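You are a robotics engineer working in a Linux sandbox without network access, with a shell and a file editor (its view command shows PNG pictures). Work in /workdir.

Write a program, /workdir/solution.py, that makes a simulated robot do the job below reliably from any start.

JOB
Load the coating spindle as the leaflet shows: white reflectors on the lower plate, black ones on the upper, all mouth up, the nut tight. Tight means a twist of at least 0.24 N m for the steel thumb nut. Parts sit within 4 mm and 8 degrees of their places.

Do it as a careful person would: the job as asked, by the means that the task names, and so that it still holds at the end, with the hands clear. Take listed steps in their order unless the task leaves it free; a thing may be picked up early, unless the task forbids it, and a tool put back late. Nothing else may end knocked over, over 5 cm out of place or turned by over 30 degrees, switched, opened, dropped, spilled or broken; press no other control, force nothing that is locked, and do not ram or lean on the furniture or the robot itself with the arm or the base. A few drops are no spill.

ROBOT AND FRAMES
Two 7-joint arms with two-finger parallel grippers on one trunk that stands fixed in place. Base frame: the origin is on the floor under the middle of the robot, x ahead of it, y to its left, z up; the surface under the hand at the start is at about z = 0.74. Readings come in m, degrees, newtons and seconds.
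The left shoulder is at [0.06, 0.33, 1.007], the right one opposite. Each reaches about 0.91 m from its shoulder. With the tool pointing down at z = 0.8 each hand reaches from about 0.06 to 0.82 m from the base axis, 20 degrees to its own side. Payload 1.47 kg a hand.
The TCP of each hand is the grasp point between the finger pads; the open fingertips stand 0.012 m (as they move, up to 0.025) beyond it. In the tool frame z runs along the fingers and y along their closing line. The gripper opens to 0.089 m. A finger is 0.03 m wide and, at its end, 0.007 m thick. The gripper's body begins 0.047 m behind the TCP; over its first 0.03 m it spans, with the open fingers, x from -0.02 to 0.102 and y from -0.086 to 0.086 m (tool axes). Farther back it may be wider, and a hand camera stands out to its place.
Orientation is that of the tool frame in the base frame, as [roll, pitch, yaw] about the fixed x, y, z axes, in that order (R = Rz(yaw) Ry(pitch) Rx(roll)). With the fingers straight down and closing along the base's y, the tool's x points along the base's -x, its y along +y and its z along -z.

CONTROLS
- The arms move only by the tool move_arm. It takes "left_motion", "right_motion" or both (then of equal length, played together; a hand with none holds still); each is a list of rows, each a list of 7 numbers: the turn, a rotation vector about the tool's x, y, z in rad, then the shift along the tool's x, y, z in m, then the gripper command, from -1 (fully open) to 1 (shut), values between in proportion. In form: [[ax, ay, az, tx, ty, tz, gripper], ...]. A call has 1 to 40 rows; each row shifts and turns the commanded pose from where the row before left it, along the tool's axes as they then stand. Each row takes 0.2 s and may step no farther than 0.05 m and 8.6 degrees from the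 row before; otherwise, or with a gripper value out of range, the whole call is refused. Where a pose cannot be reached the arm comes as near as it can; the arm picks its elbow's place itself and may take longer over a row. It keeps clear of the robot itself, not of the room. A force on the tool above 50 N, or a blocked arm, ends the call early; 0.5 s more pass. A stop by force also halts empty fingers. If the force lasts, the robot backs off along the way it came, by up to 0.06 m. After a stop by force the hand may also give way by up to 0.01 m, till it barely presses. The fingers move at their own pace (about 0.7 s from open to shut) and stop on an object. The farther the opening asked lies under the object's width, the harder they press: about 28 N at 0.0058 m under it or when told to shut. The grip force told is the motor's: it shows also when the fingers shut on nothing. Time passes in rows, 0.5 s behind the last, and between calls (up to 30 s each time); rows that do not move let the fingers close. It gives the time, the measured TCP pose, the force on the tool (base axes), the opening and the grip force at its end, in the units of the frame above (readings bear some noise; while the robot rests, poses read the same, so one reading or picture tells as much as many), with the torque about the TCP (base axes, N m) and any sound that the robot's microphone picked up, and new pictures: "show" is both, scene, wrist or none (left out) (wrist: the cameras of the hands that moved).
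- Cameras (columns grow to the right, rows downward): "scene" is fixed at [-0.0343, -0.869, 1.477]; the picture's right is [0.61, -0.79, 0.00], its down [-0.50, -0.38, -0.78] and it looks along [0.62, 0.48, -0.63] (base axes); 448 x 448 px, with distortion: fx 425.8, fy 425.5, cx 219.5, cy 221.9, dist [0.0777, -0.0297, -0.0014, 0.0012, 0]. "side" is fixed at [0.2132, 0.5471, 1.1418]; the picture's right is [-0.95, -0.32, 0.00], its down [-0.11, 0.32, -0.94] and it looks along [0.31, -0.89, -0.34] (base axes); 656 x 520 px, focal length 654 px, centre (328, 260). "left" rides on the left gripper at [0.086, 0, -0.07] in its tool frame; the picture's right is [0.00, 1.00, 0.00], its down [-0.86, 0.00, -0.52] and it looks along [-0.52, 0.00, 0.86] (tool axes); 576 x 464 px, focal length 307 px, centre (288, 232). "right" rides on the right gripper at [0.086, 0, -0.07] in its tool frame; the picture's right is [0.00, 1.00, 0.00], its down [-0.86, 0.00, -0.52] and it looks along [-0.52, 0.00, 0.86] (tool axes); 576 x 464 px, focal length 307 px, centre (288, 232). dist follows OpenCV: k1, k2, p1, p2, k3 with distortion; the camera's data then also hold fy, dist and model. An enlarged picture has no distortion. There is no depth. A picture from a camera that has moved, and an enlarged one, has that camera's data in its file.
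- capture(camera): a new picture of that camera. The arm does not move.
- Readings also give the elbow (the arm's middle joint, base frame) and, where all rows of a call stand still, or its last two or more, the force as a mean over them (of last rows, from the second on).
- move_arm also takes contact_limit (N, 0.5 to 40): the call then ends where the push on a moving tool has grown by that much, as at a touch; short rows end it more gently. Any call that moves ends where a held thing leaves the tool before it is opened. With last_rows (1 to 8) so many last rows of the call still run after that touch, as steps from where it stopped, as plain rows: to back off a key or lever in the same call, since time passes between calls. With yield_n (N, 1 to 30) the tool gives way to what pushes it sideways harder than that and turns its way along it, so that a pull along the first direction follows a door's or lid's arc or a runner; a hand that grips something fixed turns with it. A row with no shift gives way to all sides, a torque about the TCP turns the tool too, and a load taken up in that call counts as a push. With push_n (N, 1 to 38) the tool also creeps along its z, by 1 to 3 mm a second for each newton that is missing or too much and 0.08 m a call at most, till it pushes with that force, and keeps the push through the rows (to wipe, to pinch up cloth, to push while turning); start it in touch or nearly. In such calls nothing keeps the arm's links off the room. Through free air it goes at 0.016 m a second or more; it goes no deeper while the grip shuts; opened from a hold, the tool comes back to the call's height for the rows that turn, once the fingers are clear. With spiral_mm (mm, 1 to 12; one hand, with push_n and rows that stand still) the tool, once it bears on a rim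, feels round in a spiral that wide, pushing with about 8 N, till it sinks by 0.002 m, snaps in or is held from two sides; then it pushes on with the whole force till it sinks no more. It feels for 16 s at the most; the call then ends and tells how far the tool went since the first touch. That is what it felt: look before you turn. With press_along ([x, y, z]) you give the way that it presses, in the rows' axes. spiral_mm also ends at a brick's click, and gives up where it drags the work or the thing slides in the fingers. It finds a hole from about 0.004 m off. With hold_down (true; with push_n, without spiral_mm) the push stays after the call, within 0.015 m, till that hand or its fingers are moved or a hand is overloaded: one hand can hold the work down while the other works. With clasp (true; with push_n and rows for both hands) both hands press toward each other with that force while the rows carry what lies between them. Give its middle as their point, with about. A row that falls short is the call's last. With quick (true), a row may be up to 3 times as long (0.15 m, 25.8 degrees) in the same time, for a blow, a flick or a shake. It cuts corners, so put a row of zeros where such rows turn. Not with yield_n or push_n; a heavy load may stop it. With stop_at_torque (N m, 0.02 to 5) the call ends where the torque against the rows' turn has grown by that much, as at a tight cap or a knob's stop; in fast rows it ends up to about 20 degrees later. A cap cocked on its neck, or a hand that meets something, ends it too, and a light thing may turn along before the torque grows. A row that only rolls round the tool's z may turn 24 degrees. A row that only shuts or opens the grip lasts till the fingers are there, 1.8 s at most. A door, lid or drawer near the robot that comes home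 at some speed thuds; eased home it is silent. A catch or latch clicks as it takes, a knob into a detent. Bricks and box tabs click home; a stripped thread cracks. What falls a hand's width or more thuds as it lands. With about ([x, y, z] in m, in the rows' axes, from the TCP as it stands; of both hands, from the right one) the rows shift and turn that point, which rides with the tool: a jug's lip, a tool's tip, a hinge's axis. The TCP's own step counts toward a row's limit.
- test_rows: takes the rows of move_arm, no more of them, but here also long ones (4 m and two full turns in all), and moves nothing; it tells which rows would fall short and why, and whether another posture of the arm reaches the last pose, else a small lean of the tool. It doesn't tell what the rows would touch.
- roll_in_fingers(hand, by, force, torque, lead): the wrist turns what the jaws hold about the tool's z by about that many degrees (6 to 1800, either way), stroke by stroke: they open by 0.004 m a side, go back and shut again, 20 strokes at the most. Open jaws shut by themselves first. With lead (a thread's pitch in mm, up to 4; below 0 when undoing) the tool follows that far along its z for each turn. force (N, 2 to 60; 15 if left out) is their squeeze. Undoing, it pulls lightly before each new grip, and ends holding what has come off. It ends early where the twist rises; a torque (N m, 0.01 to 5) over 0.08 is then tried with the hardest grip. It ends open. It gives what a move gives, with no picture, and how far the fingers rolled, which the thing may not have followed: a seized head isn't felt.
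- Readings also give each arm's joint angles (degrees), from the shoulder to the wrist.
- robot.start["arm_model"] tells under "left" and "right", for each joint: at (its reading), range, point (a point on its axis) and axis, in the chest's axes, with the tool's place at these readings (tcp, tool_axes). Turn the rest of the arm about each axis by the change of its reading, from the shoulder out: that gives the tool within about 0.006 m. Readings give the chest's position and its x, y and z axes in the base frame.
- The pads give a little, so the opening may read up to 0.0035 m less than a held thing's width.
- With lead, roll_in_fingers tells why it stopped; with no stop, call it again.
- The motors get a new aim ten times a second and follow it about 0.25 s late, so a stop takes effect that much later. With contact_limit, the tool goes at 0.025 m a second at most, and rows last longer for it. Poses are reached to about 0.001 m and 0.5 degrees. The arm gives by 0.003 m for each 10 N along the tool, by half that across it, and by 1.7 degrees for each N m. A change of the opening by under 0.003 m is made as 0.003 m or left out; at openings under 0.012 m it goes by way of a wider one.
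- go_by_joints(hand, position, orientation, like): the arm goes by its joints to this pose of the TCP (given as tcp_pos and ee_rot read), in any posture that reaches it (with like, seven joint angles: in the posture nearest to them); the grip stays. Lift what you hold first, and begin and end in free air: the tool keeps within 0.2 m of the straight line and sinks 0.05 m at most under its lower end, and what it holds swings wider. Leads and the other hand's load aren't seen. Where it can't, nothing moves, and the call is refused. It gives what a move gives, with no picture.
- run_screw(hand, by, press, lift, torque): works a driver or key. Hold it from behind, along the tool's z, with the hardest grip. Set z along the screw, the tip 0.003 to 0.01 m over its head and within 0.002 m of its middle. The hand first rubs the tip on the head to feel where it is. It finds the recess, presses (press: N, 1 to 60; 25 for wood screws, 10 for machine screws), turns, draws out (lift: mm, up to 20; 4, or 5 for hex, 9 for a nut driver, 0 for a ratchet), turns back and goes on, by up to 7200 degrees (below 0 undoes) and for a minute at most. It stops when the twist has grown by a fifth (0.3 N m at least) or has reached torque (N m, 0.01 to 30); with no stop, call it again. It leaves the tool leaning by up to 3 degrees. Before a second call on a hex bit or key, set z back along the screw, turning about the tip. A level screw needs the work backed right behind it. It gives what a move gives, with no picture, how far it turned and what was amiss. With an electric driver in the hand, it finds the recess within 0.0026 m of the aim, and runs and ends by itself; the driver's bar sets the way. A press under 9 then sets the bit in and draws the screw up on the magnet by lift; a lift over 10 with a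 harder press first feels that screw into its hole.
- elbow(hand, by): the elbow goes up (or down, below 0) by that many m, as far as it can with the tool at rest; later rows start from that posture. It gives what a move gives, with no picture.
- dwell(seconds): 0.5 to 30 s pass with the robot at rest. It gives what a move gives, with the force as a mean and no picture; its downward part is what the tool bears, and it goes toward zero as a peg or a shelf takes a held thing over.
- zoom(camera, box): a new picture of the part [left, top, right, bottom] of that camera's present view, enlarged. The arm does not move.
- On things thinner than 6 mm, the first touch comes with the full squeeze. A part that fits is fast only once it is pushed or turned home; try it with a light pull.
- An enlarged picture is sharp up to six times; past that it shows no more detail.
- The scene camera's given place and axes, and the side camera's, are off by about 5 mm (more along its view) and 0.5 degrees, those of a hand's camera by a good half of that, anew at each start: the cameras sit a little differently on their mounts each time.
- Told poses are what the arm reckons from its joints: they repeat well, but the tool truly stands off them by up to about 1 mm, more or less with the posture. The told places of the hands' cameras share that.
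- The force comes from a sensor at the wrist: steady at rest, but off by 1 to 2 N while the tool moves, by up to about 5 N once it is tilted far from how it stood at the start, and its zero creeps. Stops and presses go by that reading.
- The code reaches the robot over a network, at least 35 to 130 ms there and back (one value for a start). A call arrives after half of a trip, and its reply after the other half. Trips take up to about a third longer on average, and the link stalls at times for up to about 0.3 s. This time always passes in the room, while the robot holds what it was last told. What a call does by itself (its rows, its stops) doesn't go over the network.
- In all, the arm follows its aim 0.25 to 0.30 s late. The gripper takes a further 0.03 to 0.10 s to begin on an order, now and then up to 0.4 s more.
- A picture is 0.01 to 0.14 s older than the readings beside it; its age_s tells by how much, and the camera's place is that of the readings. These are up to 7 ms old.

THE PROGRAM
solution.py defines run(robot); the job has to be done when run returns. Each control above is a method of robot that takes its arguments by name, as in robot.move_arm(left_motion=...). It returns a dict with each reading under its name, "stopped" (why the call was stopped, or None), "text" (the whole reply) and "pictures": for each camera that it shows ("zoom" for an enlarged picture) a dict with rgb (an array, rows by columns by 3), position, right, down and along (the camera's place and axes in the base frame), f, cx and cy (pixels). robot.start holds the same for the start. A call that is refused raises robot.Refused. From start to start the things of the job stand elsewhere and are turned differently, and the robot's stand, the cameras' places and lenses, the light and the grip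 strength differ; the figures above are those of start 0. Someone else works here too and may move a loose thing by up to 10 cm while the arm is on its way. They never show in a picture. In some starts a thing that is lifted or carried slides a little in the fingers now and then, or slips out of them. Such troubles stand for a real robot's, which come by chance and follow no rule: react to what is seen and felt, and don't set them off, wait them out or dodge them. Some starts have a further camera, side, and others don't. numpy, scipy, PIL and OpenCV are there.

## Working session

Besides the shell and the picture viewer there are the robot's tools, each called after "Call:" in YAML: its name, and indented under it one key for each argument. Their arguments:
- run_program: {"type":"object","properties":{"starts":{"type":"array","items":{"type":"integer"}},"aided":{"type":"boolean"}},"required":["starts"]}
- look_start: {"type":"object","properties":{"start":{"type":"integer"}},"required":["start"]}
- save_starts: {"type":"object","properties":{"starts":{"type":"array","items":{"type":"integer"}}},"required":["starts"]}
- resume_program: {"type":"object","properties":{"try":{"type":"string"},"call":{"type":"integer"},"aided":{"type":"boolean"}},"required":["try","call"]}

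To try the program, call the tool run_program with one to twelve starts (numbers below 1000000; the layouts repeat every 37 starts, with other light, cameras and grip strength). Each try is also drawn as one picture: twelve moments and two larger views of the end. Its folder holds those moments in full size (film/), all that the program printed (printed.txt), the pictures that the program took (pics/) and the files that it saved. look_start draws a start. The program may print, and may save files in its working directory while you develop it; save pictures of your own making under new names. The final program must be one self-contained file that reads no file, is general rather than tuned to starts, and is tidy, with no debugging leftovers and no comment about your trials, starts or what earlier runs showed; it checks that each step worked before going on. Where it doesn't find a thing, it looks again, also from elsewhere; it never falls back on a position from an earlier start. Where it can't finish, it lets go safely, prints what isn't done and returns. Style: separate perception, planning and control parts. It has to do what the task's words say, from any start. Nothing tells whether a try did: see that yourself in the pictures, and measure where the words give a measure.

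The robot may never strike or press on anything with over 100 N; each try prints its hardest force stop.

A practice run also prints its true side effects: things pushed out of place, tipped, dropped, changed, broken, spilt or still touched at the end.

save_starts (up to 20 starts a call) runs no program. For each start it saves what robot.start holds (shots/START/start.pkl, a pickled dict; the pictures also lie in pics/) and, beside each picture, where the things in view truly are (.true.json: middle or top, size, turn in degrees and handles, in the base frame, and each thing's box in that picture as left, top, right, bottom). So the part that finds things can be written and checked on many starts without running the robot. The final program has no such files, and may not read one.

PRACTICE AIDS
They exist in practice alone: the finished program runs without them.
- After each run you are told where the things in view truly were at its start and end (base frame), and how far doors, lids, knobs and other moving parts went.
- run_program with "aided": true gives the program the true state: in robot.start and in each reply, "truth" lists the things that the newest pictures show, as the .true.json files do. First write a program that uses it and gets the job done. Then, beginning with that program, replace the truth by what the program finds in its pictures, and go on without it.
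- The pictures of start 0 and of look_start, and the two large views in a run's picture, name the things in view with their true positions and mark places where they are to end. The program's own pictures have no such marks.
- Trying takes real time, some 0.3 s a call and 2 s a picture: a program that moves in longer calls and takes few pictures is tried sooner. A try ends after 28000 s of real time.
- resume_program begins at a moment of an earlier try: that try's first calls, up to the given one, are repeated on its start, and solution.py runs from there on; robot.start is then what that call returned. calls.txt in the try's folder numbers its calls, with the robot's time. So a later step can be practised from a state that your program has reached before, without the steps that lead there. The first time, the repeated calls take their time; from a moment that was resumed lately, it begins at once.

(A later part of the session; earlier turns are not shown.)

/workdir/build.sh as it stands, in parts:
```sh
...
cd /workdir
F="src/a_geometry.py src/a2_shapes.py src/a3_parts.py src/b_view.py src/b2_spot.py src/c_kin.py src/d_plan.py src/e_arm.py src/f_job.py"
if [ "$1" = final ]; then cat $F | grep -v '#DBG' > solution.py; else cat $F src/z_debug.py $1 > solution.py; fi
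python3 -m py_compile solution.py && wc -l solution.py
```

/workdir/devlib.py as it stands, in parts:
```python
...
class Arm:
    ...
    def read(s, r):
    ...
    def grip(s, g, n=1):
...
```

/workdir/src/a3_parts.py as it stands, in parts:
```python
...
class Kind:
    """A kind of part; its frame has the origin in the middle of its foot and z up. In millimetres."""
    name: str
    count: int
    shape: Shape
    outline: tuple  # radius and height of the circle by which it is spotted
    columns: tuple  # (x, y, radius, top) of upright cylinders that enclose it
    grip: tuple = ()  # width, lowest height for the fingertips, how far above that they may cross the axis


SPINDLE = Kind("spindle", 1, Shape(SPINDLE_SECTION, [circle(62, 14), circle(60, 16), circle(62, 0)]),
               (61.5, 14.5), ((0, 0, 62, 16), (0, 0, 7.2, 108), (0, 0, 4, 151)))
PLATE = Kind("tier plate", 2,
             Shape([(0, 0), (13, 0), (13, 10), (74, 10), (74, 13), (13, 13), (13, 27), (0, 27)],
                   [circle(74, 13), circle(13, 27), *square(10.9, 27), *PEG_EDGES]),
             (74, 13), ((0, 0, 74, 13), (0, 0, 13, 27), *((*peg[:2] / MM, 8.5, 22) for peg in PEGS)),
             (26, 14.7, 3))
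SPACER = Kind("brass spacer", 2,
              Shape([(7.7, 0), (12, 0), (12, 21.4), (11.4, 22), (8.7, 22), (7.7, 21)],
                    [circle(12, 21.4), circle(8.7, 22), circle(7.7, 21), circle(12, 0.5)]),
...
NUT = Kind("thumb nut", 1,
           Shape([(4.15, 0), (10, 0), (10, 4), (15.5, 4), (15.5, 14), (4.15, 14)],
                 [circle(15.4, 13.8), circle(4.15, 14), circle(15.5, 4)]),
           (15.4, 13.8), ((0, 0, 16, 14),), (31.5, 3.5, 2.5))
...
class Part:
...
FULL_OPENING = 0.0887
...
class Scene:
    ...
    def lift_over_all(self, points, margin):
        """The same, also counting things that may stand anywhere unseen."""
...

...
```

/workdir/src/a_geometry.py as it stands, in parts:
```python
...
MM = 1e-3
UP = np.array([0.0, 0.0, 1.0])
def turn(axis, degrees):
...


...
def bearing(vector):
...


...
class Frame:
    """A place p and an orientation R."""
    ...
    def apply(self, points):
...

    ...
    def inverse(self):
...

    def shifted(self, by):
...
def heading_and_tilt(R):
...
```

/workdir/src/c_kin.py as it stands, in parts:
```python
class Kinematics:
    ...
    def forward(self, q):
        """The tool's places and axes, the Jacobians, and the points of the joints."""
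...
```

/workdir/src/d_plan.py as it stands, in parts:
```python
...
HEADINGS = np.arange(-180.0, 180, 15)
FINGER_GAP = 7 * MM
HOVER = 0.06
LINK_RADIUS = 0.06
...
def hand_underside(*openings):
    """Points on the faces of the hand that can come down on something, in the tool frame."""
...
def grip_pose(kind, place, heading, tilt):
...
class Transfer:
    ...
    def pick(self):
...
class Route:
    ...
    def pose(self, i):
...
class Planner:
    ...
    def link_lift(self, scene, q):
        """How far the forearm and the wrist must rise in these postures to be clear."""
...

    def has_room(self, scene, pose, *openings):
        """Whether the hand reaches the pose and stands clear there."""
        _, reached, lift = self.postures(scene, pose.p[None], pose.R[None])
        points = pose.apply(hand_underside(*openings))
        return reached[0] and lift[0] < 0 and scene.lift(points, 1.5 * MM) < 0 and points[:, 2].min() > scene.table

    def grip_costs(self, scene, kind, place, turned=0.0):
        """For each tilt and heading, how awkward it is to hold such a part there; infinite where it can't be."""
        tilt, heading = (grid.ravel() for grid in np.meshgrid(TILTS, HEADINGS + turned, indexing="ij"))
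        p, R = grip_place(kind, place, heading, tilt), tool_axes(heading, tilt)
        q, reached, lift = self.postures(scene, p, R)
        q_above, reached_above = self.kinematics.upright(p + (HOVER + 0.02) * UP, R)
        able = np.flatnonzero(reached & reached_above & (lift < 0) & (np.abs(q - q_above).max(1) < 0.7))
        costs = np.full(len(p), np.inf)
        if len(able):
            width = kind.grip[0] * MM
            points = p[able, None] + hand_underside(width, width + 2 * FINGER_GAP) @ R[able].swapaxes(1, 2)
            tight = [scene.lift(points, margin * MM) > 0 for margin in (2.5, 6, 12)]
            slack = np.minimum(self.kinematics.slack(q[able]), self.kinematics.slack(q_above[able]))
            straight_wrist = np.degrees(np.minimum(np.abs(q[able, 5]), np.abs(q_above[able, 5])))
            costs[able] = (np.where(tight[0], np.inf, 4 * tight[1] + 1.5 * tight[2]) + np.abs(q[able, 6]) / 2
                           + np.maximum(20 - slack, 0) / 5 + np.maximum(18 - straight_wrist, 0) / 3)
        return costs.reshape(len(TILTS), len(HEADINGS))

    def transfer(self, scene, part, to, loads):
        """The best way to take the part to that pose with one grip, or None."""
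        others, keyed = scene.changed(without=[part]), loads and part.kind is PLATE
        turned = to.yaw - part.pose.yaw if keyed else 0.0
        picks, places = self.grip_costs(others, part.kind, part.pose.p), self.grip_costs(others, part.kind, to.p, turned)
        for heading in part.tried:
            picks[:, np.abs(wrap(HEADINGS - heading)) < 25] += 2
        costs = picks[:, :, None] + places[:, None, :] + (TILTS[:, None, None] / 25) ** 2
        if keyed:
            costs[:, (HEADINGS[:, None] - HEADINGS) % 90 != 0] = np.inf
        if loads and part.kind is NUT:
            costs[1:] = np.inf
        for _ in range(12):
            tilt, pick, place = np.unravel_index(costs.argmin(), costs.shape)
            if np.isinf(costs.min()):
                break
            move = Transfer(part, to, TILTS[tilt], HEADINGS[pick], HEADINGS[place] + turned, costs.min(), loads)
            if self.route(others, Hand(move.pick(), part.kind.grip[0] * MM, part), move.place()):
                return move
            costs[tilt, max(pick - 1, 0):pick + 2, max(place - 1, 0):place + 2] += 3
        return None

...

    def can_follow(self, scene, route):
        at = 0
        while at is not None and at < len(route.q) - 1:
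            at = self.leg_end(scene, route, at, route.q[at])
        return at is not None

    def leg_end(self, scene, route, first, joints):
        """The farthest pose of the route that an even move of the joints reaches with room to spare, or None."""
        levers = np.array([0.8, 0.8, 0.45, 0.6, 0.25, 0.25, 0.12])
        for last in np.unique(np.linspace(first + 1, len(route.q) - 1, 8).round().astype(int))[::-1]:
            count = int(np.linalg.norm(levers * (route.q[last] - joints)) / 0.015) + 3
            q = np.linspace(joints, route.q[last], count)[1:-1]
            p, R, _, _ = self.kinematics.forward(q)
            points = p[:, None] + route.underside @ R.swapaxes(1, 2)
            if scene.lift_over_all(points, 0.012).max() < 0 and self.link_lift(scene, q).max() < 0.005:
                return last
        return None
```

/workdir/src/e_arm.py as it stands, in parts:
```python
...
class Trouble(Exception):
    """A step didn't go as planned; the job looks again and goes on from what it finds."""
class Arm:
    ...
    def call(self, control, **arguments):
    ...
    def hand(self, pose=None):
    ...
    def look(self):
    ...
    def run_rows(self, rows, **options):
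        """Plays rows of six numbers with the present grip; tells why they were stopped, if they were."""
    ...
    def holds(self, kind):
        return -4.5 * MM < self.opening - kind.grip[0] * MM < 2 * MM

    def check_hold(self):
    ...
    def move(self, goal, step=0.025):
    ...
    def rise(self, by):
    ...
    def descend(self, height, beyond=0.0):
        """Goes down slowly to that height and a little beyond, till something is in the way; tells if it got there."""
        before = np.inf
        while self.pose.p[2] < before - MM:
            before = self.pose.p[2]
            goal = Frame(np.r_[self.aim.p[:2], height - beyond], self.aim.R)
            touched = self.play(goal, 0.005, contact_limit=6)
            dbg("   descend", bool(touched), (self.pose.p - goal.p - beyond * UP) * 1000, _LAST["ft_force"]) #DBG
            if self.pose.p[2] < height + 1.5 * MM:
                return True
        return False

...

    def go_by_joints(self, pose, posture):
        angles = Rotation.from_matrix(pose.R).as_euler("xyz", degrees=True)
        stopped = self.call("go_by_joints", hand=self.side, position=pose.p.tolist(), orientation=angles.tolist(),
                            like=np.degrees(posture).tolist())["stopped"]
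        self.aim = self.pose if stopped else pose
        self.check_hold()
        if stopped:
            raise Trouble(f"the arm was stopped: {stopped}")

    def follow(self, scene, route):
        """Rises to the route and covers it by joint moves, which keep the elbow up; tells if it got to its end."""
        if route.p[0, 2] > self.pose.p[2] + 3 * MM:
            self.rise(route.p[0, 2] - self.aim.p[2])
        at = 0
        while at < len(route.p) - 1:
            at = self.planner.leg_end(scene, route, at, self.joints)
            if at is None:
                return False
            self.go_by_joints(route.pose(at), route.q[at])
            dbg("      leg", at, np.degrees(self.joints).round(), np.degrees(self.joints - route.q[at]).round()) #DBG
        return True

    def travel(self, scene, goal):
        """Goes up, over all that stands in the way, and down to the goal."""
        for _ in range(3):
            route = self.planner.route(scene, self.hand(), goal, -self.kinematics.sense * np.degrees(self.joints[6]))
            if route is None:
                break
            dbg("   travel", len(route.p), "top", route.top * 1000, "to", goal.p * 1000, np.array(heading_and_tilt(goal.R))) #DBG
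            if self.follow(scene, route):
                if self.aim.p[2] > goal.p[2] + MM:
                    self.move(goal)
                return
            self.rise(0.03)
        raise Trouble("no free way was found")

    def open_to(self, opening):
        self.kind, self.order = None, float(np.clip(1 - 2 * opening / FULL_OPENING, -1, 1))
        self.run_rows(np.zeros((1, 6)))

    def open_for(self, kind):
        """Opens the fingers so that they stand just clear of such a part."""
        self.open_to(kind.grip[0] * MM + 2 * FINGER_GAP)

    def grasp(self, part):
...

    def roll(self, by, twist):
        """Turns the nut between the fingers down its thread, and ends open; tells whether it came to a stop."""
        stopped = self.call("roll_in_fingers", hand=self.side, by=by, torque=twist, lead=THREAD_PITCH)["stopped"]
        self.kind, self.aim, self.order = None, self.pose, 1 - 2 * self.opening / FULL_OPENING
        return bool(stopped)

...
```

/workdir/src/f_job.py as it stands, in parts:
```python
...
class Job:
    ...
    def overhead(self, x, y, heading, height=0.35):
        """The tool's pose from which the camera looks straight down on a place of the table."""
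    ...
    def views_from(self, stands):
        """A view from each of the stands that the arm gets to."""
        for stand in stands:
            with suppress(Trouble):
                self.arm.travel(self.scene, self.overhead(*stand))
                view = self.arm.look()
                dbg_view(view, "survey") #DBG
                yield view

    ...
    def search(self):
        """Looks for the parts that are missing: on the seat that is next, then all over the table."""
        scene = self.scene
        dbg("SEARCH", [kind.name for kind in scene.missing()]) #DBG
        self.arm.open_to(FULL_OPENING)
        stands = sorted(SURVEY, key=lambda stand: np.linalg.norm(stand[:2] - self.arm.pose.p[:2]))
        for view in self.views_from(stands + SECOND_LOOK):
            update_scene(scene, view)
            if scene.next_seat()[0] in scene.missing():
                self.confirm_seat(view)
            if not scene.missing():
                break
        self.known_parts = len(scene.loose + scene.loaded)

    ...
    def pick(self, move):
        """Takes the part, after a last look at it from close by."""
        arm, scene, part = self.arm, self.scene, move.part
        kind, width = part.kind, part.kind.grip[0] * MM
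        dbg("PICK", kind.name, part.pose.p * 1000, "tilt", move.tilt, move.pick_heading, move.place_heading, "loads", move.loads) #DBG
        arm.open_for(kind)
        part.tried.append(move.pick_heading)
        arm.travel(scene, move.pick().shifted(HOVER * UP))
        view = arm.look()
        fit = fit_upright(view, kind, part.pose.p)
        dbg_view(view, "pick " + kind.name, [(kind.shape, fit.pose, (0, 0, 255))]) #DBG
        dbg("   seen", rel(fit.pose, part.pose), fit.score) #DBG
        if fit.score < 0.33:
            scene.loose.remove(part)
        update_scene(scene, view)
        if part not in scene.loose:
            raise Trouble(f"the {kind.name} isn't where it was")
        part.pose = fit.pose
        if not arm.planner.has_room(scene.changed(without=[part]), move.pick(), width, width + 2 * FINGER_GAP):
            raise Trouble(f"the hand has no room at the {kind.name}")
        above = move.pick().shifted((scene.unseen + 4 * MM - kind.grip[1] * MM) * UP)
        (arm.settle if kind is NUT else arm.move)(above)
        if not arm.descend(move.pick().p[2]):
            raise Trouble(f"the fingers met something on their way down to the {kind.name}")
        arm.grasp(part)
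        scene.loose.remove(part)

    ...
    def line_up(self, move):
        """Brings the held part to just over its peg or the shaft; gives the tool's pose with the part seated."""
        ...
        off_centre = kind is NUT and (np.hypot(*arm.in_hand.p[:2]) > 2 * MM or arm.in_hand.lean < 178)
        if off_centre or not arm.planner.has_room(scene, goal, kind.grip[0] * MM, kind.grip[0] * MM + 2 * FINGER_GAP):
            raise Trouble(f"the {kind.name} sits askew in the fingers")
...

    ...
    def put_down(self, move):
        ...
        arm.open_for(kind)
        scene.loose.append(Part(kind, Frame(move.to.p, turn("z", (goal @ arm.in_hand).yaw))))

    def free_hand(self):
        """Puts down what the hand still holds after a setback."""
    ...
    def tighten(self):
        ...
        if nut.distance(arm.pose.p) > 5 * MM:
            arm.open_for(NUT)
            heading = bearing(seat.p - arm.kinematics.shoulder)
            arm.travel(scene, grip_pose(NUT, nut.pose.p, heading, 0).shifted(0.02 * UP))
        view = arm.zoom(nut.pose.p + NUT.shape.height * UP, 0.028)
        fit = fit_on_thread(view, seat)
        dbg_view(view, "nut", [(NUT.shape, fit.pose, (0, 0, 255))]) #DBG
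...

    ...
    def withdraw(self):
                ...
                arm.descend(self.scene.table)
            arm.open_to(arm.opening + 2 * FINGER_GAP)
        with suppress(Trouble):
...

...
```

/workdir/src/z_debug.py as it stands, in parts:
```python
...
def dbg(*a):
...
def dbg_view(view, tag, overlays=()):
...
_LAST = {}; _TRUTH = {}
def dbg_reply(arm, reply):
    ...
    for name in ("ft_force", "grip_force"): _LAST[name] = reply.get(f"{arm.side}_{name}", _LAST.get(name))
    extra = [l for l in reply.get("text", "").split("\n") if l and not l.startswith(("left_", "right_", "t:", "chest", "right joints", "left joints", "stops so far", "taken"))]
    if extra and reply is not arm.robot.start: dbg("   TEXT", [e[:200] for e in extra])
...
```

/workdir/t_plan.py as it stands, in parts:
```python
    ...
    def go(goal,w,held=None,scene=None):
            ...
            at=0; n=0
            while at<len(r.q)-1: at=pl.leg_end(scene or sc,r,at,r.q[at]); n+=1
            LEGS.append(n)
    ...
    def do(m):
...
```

```bash
cd /workdir && cat > sub.py <<'EOF'
def sub(path, old, new):
    s=open(path).read(); assert s.count(old)==1, (path, s.count(old), old); open(path,'w').write(s.replace(old,new))
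def between(path, a, b, new):
    s=open(path).read(); i=s.index(a); j=s.index(b,i) if b else len(s); open(path,'w').write(s[:i]+new+s[j:])
EOF
python3 - <<'EOF'
from sub import *
between('src/d_plan.py','    def can_follow(',None,'''    def can_follow(self, scene, route):
        at = 0
        while at is not None and at < len(route.q) - 1:
            at = next(self.leg_ends(scene, route, at, route.q[at]), None)
        return at is not None

    def leg_ends(self, scene, route, first, joints):
        """The poses of the route that an even move of the joints reaches with room to spare, farthest first."""
        levers = np.array([0.8, 0.8, 0.45, 0.6, 0.25, 0.25, 0.12])
        for last in np.unique(np.linspace(first + 1, len(route.q) - 1, 8).round().astype(int))[::-1]:
            count = int(np.linalg.norm(levers * (route.q[last] - joints)) / 0.015) + 3
            q = np.linspace(joints, route.q[last], count)[1:-1]
            p, R, _, _ = self.kinematics.forward(q)
            points = p[:, None] + route.underside @ R.swapaxes(1, 2)
            if scene.lift_over_all(points, 0.012).max() < 0 and self.link_lift(scene, q).max() < 0.005:
                yield last
''')
between('src/e_arm.py','    def go_by_joints(','    def open_to(','''    def go_by_joints(self, pose, posture):
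        """Goes to the pose in that posture; tells False if the robot finds no such way."""
        angles = Rotation.from_matrix(pose.R).as_euler("xyz", degrees=True)
        try:
            stopped = self.call("go_by_joints", hand=self.side, position=pose.p.tolist(), orientation=angles.tolist(),
                                like=np.degrees(posture).tolist())["stopped"]
        except Trouble:
            dbg("      REFUSED", np.degrees(self.joints).round(), np.degrees(posture).round(), pose.p * 1000, angles) #DBG
            return False
        dbg("      leg", np.degrees(self.joints).round(), np.degrees(self.joints - posture).round()) #DBG
        self.aim = self.pose if stopped else pose
        self.check_hold()
        if stopped:
            raise Trouble(f"the arm was stopped: {stopped}")
        return True

    def travel(self, scene, goal):
        """Goes up, over all that stands in the way, and down to the goal.

        Joint moves keep the elbow up; a short straight move bridges any place where none will do.
        """
        route = self.planner.route(scene, self.hand(), goal, -self.kinematics.sense * np.degrees(self.joints[6]))
        if route is None:
            raise Trouble("no free way was found")
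        dbg("   travel", len(route.p), "top", route.top * 1000, "to", goal.p * 1000, np.array(heading_and_tilt(goal.R))) #DBG
        if route.p[0, 2] > self.pose.p[2] + 3 * MM:
            self.rise(route.p[0, 2] - self.aim.p[2])
        at, last = 0, len(route.p) - 1
        while at < last:
            ends = self.planner.leg_ends(scene, route, at, self.joints)
            reached = next((end for end in ends if self.go_by_joints(route.pose(end), route.q[end])), None)
            at = reached or min(at + 2, last)
            if reached is None:
                dbg("      straight to", at) #DBG
                self.move(route.pose(at))
        if self.aim.p[2] > goal.p[2] + MM:
            self.move(goal)

''')
sub('src/e_arm.py','''        self.open_to(kind.grip[0] * MM + 2 * FINGER_GAP)
''','''        for _ in range(3):
            self.open_to(kind.grip[0] * MM + 2 * FINGER_GAP)
            if abs(self.opening - kind.grip[0] * MM - 2 * FINGER_GAP) < 3.5 * MM:
                return
        raise Trouble("the fingers don't go to the opening asked")
''')
sub('src/f_job.py','''        arm.open_for(kind)
        part.tried.append(move.pick_heading)
        arm.travel(scene, move.pick().shifted(HOVER * UP))
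''','''        part.tried.append(move.pick_heading)
        arm.travel(scene, move.pick().shifted(HOVER * UP))
        arm.open_for(kind)
''')
sub('src/f_job.py','''        self.arm.open_to(FULL_OPENING)
''','')
sub('src/f_job.py','''                view = self.arm.look()
                dbg_view(view, "survey") #DBG''','''                if self.arm.order > -1:
                    self.arm.open_to(FULL_OPENING)
                view = self.arm.look()
                dbg_view(view, "survey") #DBG''')
sub('src/f_job.py','''            arm.open_for(NUT)
            heading = bearing(seat.p - arm.kinematics.shoulder)
            arm.travel(scene, grip_pose(NUT, nut.pose.p, heading, 0).shifted(0.02 * UP))
''','''            heading = bearing(seat.p - arm.kinematics.shoulder)
            arm.travel(scene, grip_pose(NUT, nut.pose.p, heading, 0).shifted(0.02 * UP))
            arm.open_for(NUT)
''')
sub('src/e_arm.py','''dbg("   descend", bool(touched), (self.pose.p - goal.p - beyond * UP) * 1000, _LAST["ft_force"])''','''dbg("   descend", bool(touched), (self.pose.p - goal.p - beyond * UP) * 1000, _LAST["ft_force"], _LAST["grip_force"], self.opening * 1000)''')
sub('src/z_debug.py','"stops so far", "taken"))]','"stops so far", "taken", "stopped in row")) and "has an f" not in l or l.startswith("stopped in row") and "as much as was asked" not in l]')
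EOF
sed -i 's/at=pl.leg_end(scene or sc,r,at,r.q\[at\])/at=next(pl.leg_ends(scene or sc,r,at,r.q[at]))/' t_plan.py; ./build.sh
```

```text
1625 solution.py
```

```bash
cd /workdir && python3 - <<'EOF'
from sub import *
between('src/e_arm.py','    def open_to(','    def roll(','''    def order_opening(self, opening):
        self.kind, self.order = None, float(np.clip(1 - 2 * opening / FULL_OPENING, -1, 1))
        self.run_rows(np.zeros((1, 6)))

    def open_to(self, opening):
        for _ in range(3):
            self.order_opening(opening)
            if abs(self.opening - opening) < 3.5 * MM:
                return
        raise Trouble("the fingers don't go to the opening asked")

    def open_in_free_air(self, scene, opening):
        """Rises clear of everything before it sets the empty fingers to the opening."""
        if abs(self.opening - opening) > 1.5 * MM:
            lift = scene.lift_over_all(self.pose.apply(hand_underside(round(self.opening, 3), opening)), 0.012)
            if lift > 0:
                self.rise(lift)
            self.open_to(opening)

    def grasp(self, part):
        """Shuts the fingers on the part, and checks that they have it."""
        self.order_opening(part.kind.width - 7 * MM)
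        dbg("   grasp", part.kind.name, "w", self.opening * 1000, _LAST["grip_force"], _LAST["ft_force"]) #DBG
        if not self.holds(part.kind):
            self.open_to(part.kind.opening)
            raise Trouble(f"the fingers missed the {part.kind.name}")
        self.kind, self.in_hand = part.kind, self.pose.inverse() @ part.pose

''')
sub('src/e_arm.py','self.opening - kind.grip[0] * MM < 2 * MM','self.opening - kind.width < 2 * MM')
sub('src/a3_parts.py','''cross the axis

''','''cross the axis

    @property
    def width(self):
        return self.grip[0] * MM

    @property
    def opening(self):
        """The opening at which the fingers stand just clear of it."""
        return self.width + 14 * MM

''')
sub('src/d_plan.py','FINGER_GAP = 7 * MM\n','')
sub('src/d_plan.py','''            width = kind.grip[0] * MM
            points = p[able, None] + hand_underside(width, width + 2 * FINGER_GAP) @''','''            points = p[able, None] + hand_underside(kind.width, kind.opening) @''')
sub('src/d_plan.py','part.kind.grip[0] * MM, part)','part.kind.width, part)')
sub('src/d_plan.py','''    def has_room(self, scene, pose, *openings):
        """Whether the hand reaches the pose and stands clear there."""''','''    def has_room(self, scene, pose, kind):
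        """Whether the hand reaches the pose and has room there to take or leave such a part."""''')
sub('src/d_plan.py','hand_underside(*openings))\n        return reached','hand_underside(kind.width, kind.opening))\n        return reached')
p='src/f_job.py'
sub(p,'''                self.arm.travel(self.scene, self.overhead(*stand))
                if self.arm.order > -1:
                    self.arm.open_to(FULL_OPENING)
''','''                self.arm.open_in_free_air(self.scene, FULL_OPENING)
                self.arm.travel(self.scene, self.overhead(*stand))
''')
sub(p,'''        arm, scene, part = self.arm, self.scene, move.part
        kind, width = part.kind, part.kind.grip[0] * MM
''','''        arm, scene, part, kind = self.arm, self.scene, move.part, move.part.kind
''')
sub(p,'''        arm.travel(scene, move.pick().shifted(HOVER * UP))
        arm.open_for(kind)
''','''        arm.open_in_free_air(scene, kind.opening)
        arm.travel(scene, move.pick().shifted(HOVER * UP))
''')
sub(p,'move.pick(), width, width + 2 * FINGER_GAP)','move.pick(), kind)')
sub(p,'goal, kind.grip[0] * MM, kind.grip[0] * MM + 2 * FINGER_GAP)','goal, kind)')
sub(p,'''            arm.travel(scene, grip_pose(NUT, nut.pose.p, heading, 0).shifted(0.02 * UP))
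            arm.open_for(NUT)
''','''            arm.open_in_free_air(scene, NUT.opening)
            arm.travel(scene, grip_pose(NUT, nut.pose.p, heading, 0).shifted(0.02 * UP))
''')
s=open(p).read().replace('arm.open_for(kind)','arm.open_to(kind.opening)').replace('arm.open_for(NUT)','arm.open_to(NUT.opening)').replace('arm.open_to(arm.opening + 2 * FINGER_GAP)','arm.order_opening(arm.kind.opening)')
open(p,'w').write(s)
sub(p,'''        arm.open_to(kind.opening)
        scene.loose.append(Part(kind, Frame(move.to.p, turn("z", (goal @ arm.in_hand).yaw))))
''','''        scene.loose.append(Part(kind, Frame(move.to.p, turn("z", (goal @ arm.in_hand).yaw))))
        arm.open_to(kind.opening)
''')
sub(p,'''            with suppress(Trouble):
                arm.descend(self.scene.table)
            arm.order_opening(arm.kind.opening)
''','''            opening = arm.kind.opening
            with suppress(Trouble):
                arm.descend(self.scene.table)
            arm.order_opening(opening)
''')
EOF
grep -n "FINGER_GAP\|open_for" src/*.py; ./build.sh
```

```text
1638 solution.py
```

Call:
run_program:
  starts: [21,1]
  aided: true

```text
start 21: the program ran to its end; ended at 584 s after 360 calls; force stops 0; side effects: none; picture: runs/020_start21/film.png
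truly, at the start (base frame, m): tier plate middle [0.725, -0.203, 0.753], turned -93.0 degrees; brass spacer middle [0.478, -0.593, 0.751], turned 126.0 degrees; white raw reflector middle [0.458, -0.332, 0.756], turned -120.0 degrees; white raw reflector middle [0.437, -0.182, 0.756], turned -120.0 degrees; white raw reflector middle [0.798, -0.047, 0.756], turned -179.0 degrees; white raw reflector middle [0.593, -0.135, 0.756], turned 51.0 degrees; tier plate middle [0.729, -0.583, 0.753], turned -73.0 degrees; brass spacer middle [0.518, -0.398, 0.751], turned 18.0 degrees; black raw reflector middle [0.623, -0.757, 0.756], turned 164.0 degrees; black raw reflector middle [0.404, -0.467, 0.756], turned -65.0 degrees; black raw reflector middle [0.579, -0.659, 0.756], turned -52.0 degrees; black raw reflector middle [0.552, -0.524, 0.756], turned 126.0 degrees; shield disc middle [0.637, 0.015, 0.747], turned -154.0 degrees; lot ring middle [0.538, -0.221, 0.745], turned 41.0 degrees; steel thumb nut middle [0.855, -0.139, 0.747], turned 95.0 degrees
truly, at the end (base frame, m): tier plate middle [0.66, -0.39, 0.769], turned -179.0 degrees; brass spacer middle [0.66, -0.39, 0.843], turned 161.0 degrees; white raw reflector middle [0.699, -0.35, 0.785], turned -45.0 degrees; white raw reflector middle [0.62, -0.352, 0.785], turned -149.0 degrees; white raw reflector middle [0.622, -0.43, 0.785], turned -164.0 degrees; white raw reflector middle [0.7, -0.429, 0.785], turned 21.0 degrees; tier plate middle [0.66, -0.39, 0.818], turned -90.0 degrees; brass spacer middle [0.66, -0.391, 0.794], turned 106.0 degrees; black raw reflector middle [0.621, -0.429, 0.834], turned -136.0 degrees; black raw reflector middle [0.7, -0.43, 0.834], turned -77.0 degrees; black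 raw reflector middle [0.621, -0.35, 0.834], turned -21.0 degrees; black raw reflector middle [0.7, -0.351, 0.834], turned 142.0 degrees; shield disc middle [0.66, -0.39, 0.861], turned 176.0 degrees; lot ring middle [0.659, -0.39, 0.873], turned 18.0 degrees; steel thumb nut middle [0.66, -0.39, 0.885], turned -78.0 degrees; coating spindle middle [0.66, -0.39, 0.815], turned -90.0 degrees
Setback: the white reflector isn't where it was.
Setback: the white reflector isn't where it was.
The nut withstands a twist of 0.32 N m.
The spindle is loaded and the nut is tight.

start 1: the program ran to its end; ended at 700 s after 386 calls; force stops 0; side effects: none; picture: runs/020_start1/film.png
truly, at the start (base frame, m): tier plate middle [0.735, -0.172, 0.753], turned -97.0 degrees; brass spacer middle [0.561, -0.156, 0.751], turned 90.0 degrees; white raw reflector middle [0.446, -0.293, 0.756], turned 8.0 degrees; white raw reflector middle [0.522, -0.045, 0.756], turned -171.0 degrees; white raw reflector middle [0.526, -0.303, 0.756], turned -158.0 degrees; white raw reflector middle [0.885, -0.059, 0.756], turned 152.0 degrees; tier plate middle [0.707, -0.523, 0.753], turned -98.0 degrees; brass spacer middle [0.585, -0.594, 0.751], turned -34.0 degrees; black raw reflector middle [0.469, -0.413, 0.756], turned 99.0 degrees; black raw reflector middle [0.429, -0.528, 0.756], turned -175.0 degrees; black raw reflector middle [0.783, -0.335, 0.756], turned -163.0 degrees; black raw reflector middle [0.646, -0.715, 0.756], turned 35.0 degrees; shield disc middle [0.519, 0.07, 0.747], turned 135.0 degrees; lot ring middle [0.581, -0.228, 0.745], turned 36.0 degrees; steel thumb nut middle [0.754, -0.041, 0.747], turned 170.0 degrees; coating spindle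 middle [0.66, -0.34, 0.815], turned -90.0 degrees
truly, at the end (base frame, m): tier plate middle [0.66, -0.34, 0.769], turned 179.0 degrees; brass spacer middle [0.661, -0.34, 0.794], turned -15.0 degrees; white raw reflector middle [0.699, -0.381, 0.785], turned -66.0 degrees; white raw reflector middle [0.622, -0.3, 0.785], turned 146.0 degrees; white raw reflector middle [0.702, -0.302, 0.785], turned -84.0 degrees; white raw reflector middle [0.885, -0.059, 0.756], turned 152.0 degrees; tier plate middle [0.707, -0.523, 0.753], turned -98.0 degrees; brass spacer middle [0.585, -0.594, 0.751], turned -34.0 degrees; black raw reflector middle [0.469, -0.413, 0.756], turned 99.0 degrees; black raw reflector middle [0.429, -0.528, 0.756], turned -175.0 degrees; black raw reflector middle [0.783, -0.356, 0.758], turned -121.0 degrees; black raw reflector middle [0.646, -0.715, 0.756], turned 35.0 degrees; shield disc middle [0.519, 0.07, 0.747], turned 135.0 degrees; lot ring middle [0.581, -0.228, 0.745], turned 36.0 degrees; steel thumb nut middle [0.754, -0.041, 0.747], turned 170.0 degrees; coating spindle middle [0.66, -0.34, 0.815], turned -90.0 degrees
Setback: the black reflector has left the fingers.
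Setback: no white reflector stands where it can be taken.
Setback: no white reflector stands where it can be taken.
Setback: no white reflector stands where it can be taken.
Setback: no white reflector stands where it can be taken.
Setback: no white reflector stands where it can be taken.
Setback: no white reflector stands where it can be taken.
Setback: no white reflector stands where it can be taken.
Not done: load a white reflector, load a tier plate, load a brass spacer, load a black reflector, load a black reflector, load a black reflector, load a black reflector, load a shield disc, load a lot ring, load a thumb nut, tighten the nut
```

```bash
cd /workdir; cat > lg.sh <<'EOF'
#!/bin/bash
# lg.sh run [extra exclude]
grep -v -E " view |travel|   leg|${2:-zzzz}" /workdir/runs/$1/log.txt | cut -c1-200
EOF
chmod +x lg.sh; ./lg.sh 020_start1 "NEW|mount|shaft|settle" | head -90
```

```text
  18.1 #14 survey [0, 2, 2, 4, 4, 1, 1, 1] leaflet [ 844. -340.  740.] [0.42, 0.48]
  44.8 #26 PICK black reflector [ 783.56 -335.68  740.  ] tilt 15.00 0.00 -60.00 loads False
  50.7 #29    seen [-0.6   0.1  -0.    0.    0.   -5.21] 0.46
  54.3 #31    descend False [-0.28  0.09  0.1 ] [0.1, -0.3, 0.0] 0.00 65.90
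  55.3 #32    grasp black reflector w 50.40 18.10 [0.1, -0.2, 0.1]
  56.6 #33    TRUTH black raw reflector [ 782. -335.  809.] yaw -163.00 tilt 0 from tcp [-2.8  -0.53 20.89]
  57.5 #34    TEXT ['stopped (right hand): the held thing left the tool; the commanded pose is now the measured one']
  57.5 #34    TRUTH black raw reflector [ 788. -348.  758.] yaw -121.00 tilt 60 from tcp [-8.78 10.38 72.85]
  57.5 #34 TROUBLE the black reflector has left the fingers
  57.5 #34 SEARCH ['black reflector']
  58.8 #35    TRUTH black raw reflector [ 783. -356.  758.] yaw -121.00 tilt 60 from tcp [-14.24  19.03  71.59]
 112.6 #58    TRUTH leaflet [ 939. -340.  873.] yaw -90.00 tilt 0 from tcp [  75.35 -161.43  173.56]
 122.8 #65 PICK tier plate [ 735.22 -172.2   740.  ] tilt 35.00 45.00 -39.06 loads True
 129.3 #68    seen [-0.15 -0.3  -0.    0.    0.   -0.25] 0.57
 133.8 #70    descend False [ 0.05 -0.68 -0.66] [-0.7, -0.4, -0.4] 0.00 40.00
 134.8 #71    grasp tier plate w 25.60 18.10 [-0.7, -0.1, -0.3]
 134.8 #71    stand None
 136.2 #72    TRUTH tier plate [ 735. -173.  806.] yaw -97.00 tilt 0 from tcp [-12.1   -0.44  28.04]
 138.5 #73    TRUTH tier plate [ 708. -252.  911.] yaw -135.00 tilt 0 from tcp [-12.18  -0.12  27.86]
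 139.7 #74    TRUTH tier plate [ 700. -270.  924.] yaw -144.00 tilt 0 from tcp [-11.63  -0.01  28.48]
 141.6 #75    TRUTH tier plate [ 665. -332.  924.] yaw -176.00 tilt 0 from tcp [-11.6   -0.06  27.89]
 142.5 #76    TRUTH tier plate [ 660. -340.  924.] yaw 179.00 tilt 0 from tcp [-12.35  -0.21  27.85]
 142.5 #77    held [-0.16  0.15  0.16 -0.    0.04 -0.01] world [-0.12 -0.09 -0.23 -0.03 -0.03  0.  ] 0.41 291
 142.5 #79    held [-0.23  0.01  0.07  0.01 -0.02  0.  ] world [-0.12  0.09 -0.19  0.03  0.01  0.  ] 0.41 290
 144.8 #81    TRUTH tier plate [ 660. -340.  907.] yaw 179.00 tilt 0 from tcp [-11.96   0.01  28.49]
 151.5 #82    TRUTH tier plate [ 661. -340.  770.] yaw 179.00 tilt 0 from tcp [-11.35  -0.5   27.58]
 151.5 #82    descend True [ 0.29 -0.39 -0.33] [0.0, -0.1, -0.7] 17.90 25.60
 153.8 #85    seated [ 0.31 -0.42 -0.  ] 0.08 0.47 279
 153.8 #85 PICK brass spacer [ 561.39 -156.16  740.  ] tilt 35.00 60.00 -45.00 loads True
 162.9 #91    seen [ 0.38  0.26 -0.   -0.    0.   -2.35] 0.63
 166.8 #93    descend False [-0.62 -0.12 -0.31] [-0.9, -0.3, -0.4] 0.00 37.40
 167.8 #94    grasp brass spacer w 24.10 18.20 [-1.0, -0.3, -0.5]
 167.8 #94    stand [-14.14  14.14  15.  ]
 169.1 #95    TRUTH brass spacer [ 562. -156.  803.] yaw 90.00 tilt 0 from tcp [-6.38  0.25 22.86]
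 169.1 #95       REFUSED [  10.   15.    5.  130.   69.   25. -108.] [  9.  11.  -1. 116. -45.  40.  85.] [ 640.79 -319.88  943.62] [180.  -34.9 -45. ]
 169.1 #95       REFUSED [  10.   15.    5.  130.   69.   25. -108.] [  8.   8.  -1. 123. -47.  29.  76.] [ 632.24 -296.04  932.37] [180.  -34.9 -30.7]
 173.6 #96    TRUTH brass spacer [ 630. -275.  894.] yaw 14.00 tilt 0 from tcp [-6.57  0.27 21.89]
 174.9 #97    TRUTH brass spacer [ 646. -325.  921.] yaw -15.00 tilt 0 from tcp [-6.61 -0.37 22.21]
 175.8 #98    TRUTH brass spacer [ 646. -325.  917.] yaw -15.00 tilt 0 from tcp [-6.47 -0.12 21.45]
 175.8 #99    held [-0.51  0.02 -0.19 -0.18  0.09 -0.13] world [-0.39  0.36 -0.14 -0.22  0.09  0.  ] 0.73 88
 175.8 #100    mark [-0.43 -0.23 -0.    0.   -0.   -0.  ] 0.62 48
 177.1 #101    TRUTH brass spacer [ 660. -340.  916.] yaw -15.00 tilt 0 from tcp [-6.62 -0.08 21.6 ]
 178.1 #102    TRUTH brass spacer [ 660. -340.  905.] yaw -15.00 tilt 0 from tcp [-6.1  -0.02 21.96]
 183.4 #103    TRUTH brass spacer [ 661. -339.  794.] yaw -15.00 tilt 0 from tcp [-6.04 -0.22 22.01]
 183.4 #103    descend False [ 0.48  0.86 -0.25] [0.1, -0.5, 1.6] 18.20 24.10
 185.8 #106    seated [-0.3   0.79 -0.  ] -1.61 0.44 99
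 185.8 #106 PICK white reflector [ 526.55 -302.69  740.  ] tilt 0.00 0.00 75.00 loads True
 191.8 #111    seen [-0.5  -0.64 -0.    0.    0.    0.4 ] 0.54
 195.4 #113    descend False [-0.25 -0.07 -0.37] [-0.1, 0.0, -0.2] 0.10 65.90
 197.1 #114    grasp white reflector w 51.10 17.70 [-0.2, 0.0, -0.2]
 197.1 #114    stand [-2.59 -9.66 30.  ]
 198.3 #115    TRUTH white raw reflector [ 525. -303.  809.] yaw -158.00 tilt 0 from tcp [-0.47 -0.5  17.4 ]
 200.0 #116    TRUTH white raw reflector [ 630. -306.  927.] yaw -113.00 tilt 0 from tcp [ 0.82 -0.15 17.5 ]
 201.5 #117    TRUTH white raw reflector [ 698. -310.  927.] yaw -83.00 tilt 0 from tcp [ 0.51 -0.09 17.3 ]
 203.2 #118    TRUTH white raw reflector [ 698. -310.  824.] yaw -83.00 tilt 0 from tcp [ 0.8  -0.14 17.8 ]
 203.2 #119    held [-1.49  0.28  1.39  0.06  0.01 -0.  ] world [-0.11 -1.52 -1.39  0.03  0.06  0.  ] 0.69 160
 203.2 #120    mark [ 0.67 -1.23 -0.    0.   -0.    0.  ] 0.72 61
 204.4 #121    TRUTH white raw reflector [ 701. -301.  825.] yaw -83.00 tilt 0 from tcp [-0.19  0.02 17.  ]
 205.6 #122    TRUTH white raw reflector [ 701. -300.  799.] yaw -83.00 tilt 0 from tcp [ 0.1  -0.06 17.1 ]
 206.8 #123    TRUTH white raw reflector [ 701. -301.  785.] yaw -83.00 tilt 1 from tcp [-0.76 -0.55 17.8 ]
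 206.8 #123    descend False [ 0.31 -0.08 -1.39] [-0.4, -0.2, 1.2] 17.50 51.10
 209.2 #126    seated [ 0.98 -0.69 -0.  ] 0.12 0.49 223
 209.2 #126 PICK white reflector [ 446.32 -293.38  740.  ] tilt 0.00 0.00 -75.00 loads True
 214.0 #130    seen [ 0.17 -0.06 -0.    0.    0.   -3.41] 0.53
 217.5 #132    descend False [-0.39  0.44 -0.37] [-0.3, 0.0, -0.1] 0.00 66.20
 218.7 #133    grasp white reflector w 51.10 18.20 [-0.1, 0.0, -0.1]
 218.7 #133    stand [-2.59  9.66 30.  ]
 219.9 #134    TRUTH white raw reflector [ 446. -294.  810.] yaw 8.00 tilt 0 from tcp [-0.47  0.27 17.4 ]
 221.8 #135    TRUTH white raw reflector [ 627. -340.  927.] yaw -45.00 tilt 0 from tcp [-0.56  0.2  17.3 ]
 223.1 #136    TRUTH white raw reflector [ 698. -370.  927.] yaw -66.00 tilt 0 from tcp [-1.2   0.08 17.1 ]
 224.7 #137    TRUTH white raw reflector [ 698. -370.  825.] yaw -66.00 tilt 0 from tcp [-1.59 -0.06 17.11]
 224.7 #138    held [-2.01  0.3   1.32  0.12 -0.18 -0.  ] world [-0.81  1.87 -1.32  0.2  -0.07 -0.  ] 0.61 158
 224.7 #139    mark [-1.81 -0.46  0.   -0.   -0.   -0.  ] 0.76 62
 225.8 #140    TRUTH white raw reflector [ 700. -382.  824.] yaw -66.00 tilt 0 from tcp [-0.8  -0.58 17.6 ]
 227.0 #141    TRUTH white raw reflector [ 699. -382.  799.] yaw -66.00 tilt 0 from tcp [-1.35  0.21 17.31]
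 228.2 #142    TRUTH white raw reflector [ 699. -382.  786.] yaw -66.00 tilt 2 from tcp [-1.06  0.42 16.91]
 228.2 #142    descend False [-0.2  -0.03 -1.42] [-0.4, 1.5, 1.5] 17.60 51.10
 230.7 #145    seated [-1.72 -1.1  -0.  ] 0.40 0.48 223
 230.7 #145 PICK white reflector [522.48 -45.41 740.  ] tilt 0.00 30.00 -15.00 loads True
 235.9 #150    seen [ 0.18 -0.37 -0.   -0.    0.   -1.5 ] 0.58
 239.6 #152    descend False [-0.46 -0.02 -0.67] [-0.2, 0.1, 0.1] 0.10 66.20
 240.6 #153    grasp white reflector w 50.80 18.10 [-0.3, 0.0, -0.1]
 240.6 #153    stand [-19.32   5.18  15.  ]
 241.9 #154    TRUTH white raw reflector [522. -46. 809.] yaw -171.00 tilt 0 from tcp [-0.03  0.03 17.3 ]
 243.2 #155    TRUTH white raw reflector [ 602. -296.  835.] yaw 144.00 tilt 0 from tcp [ 0.22 -0.02 17.7 ]
 244.1 #156    TRUTH white raw reflector [ 602. -295.  810.] yaw 144.00 tilt 0 from tcp [ 0.25 -0.36 17.2 ]
 244.1 #157    held [-1.02  0.26 -0.13  0.17  0.23 -0.  ] world [-1.05  0.01  0.13  0.1  -0.26  0.  ] 0.42 156
 244.1 #159    held [-2.75  0.12  1.56  0.22 -0.19  0.  ] world [-2.69  0.59 -1.57  0.26  0.13  0.  ] 0.65 157
 244.1 #160    mark [ 1.25  0.51 -0.    0.   -0.    0.  ] 0.71 62
 245.7 #161    TRUTH white raw reflector [ 624. -300.  809.] yaw 144.00 tilt 0 from tcp [-0.11 -0.23 17.8 ]
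```

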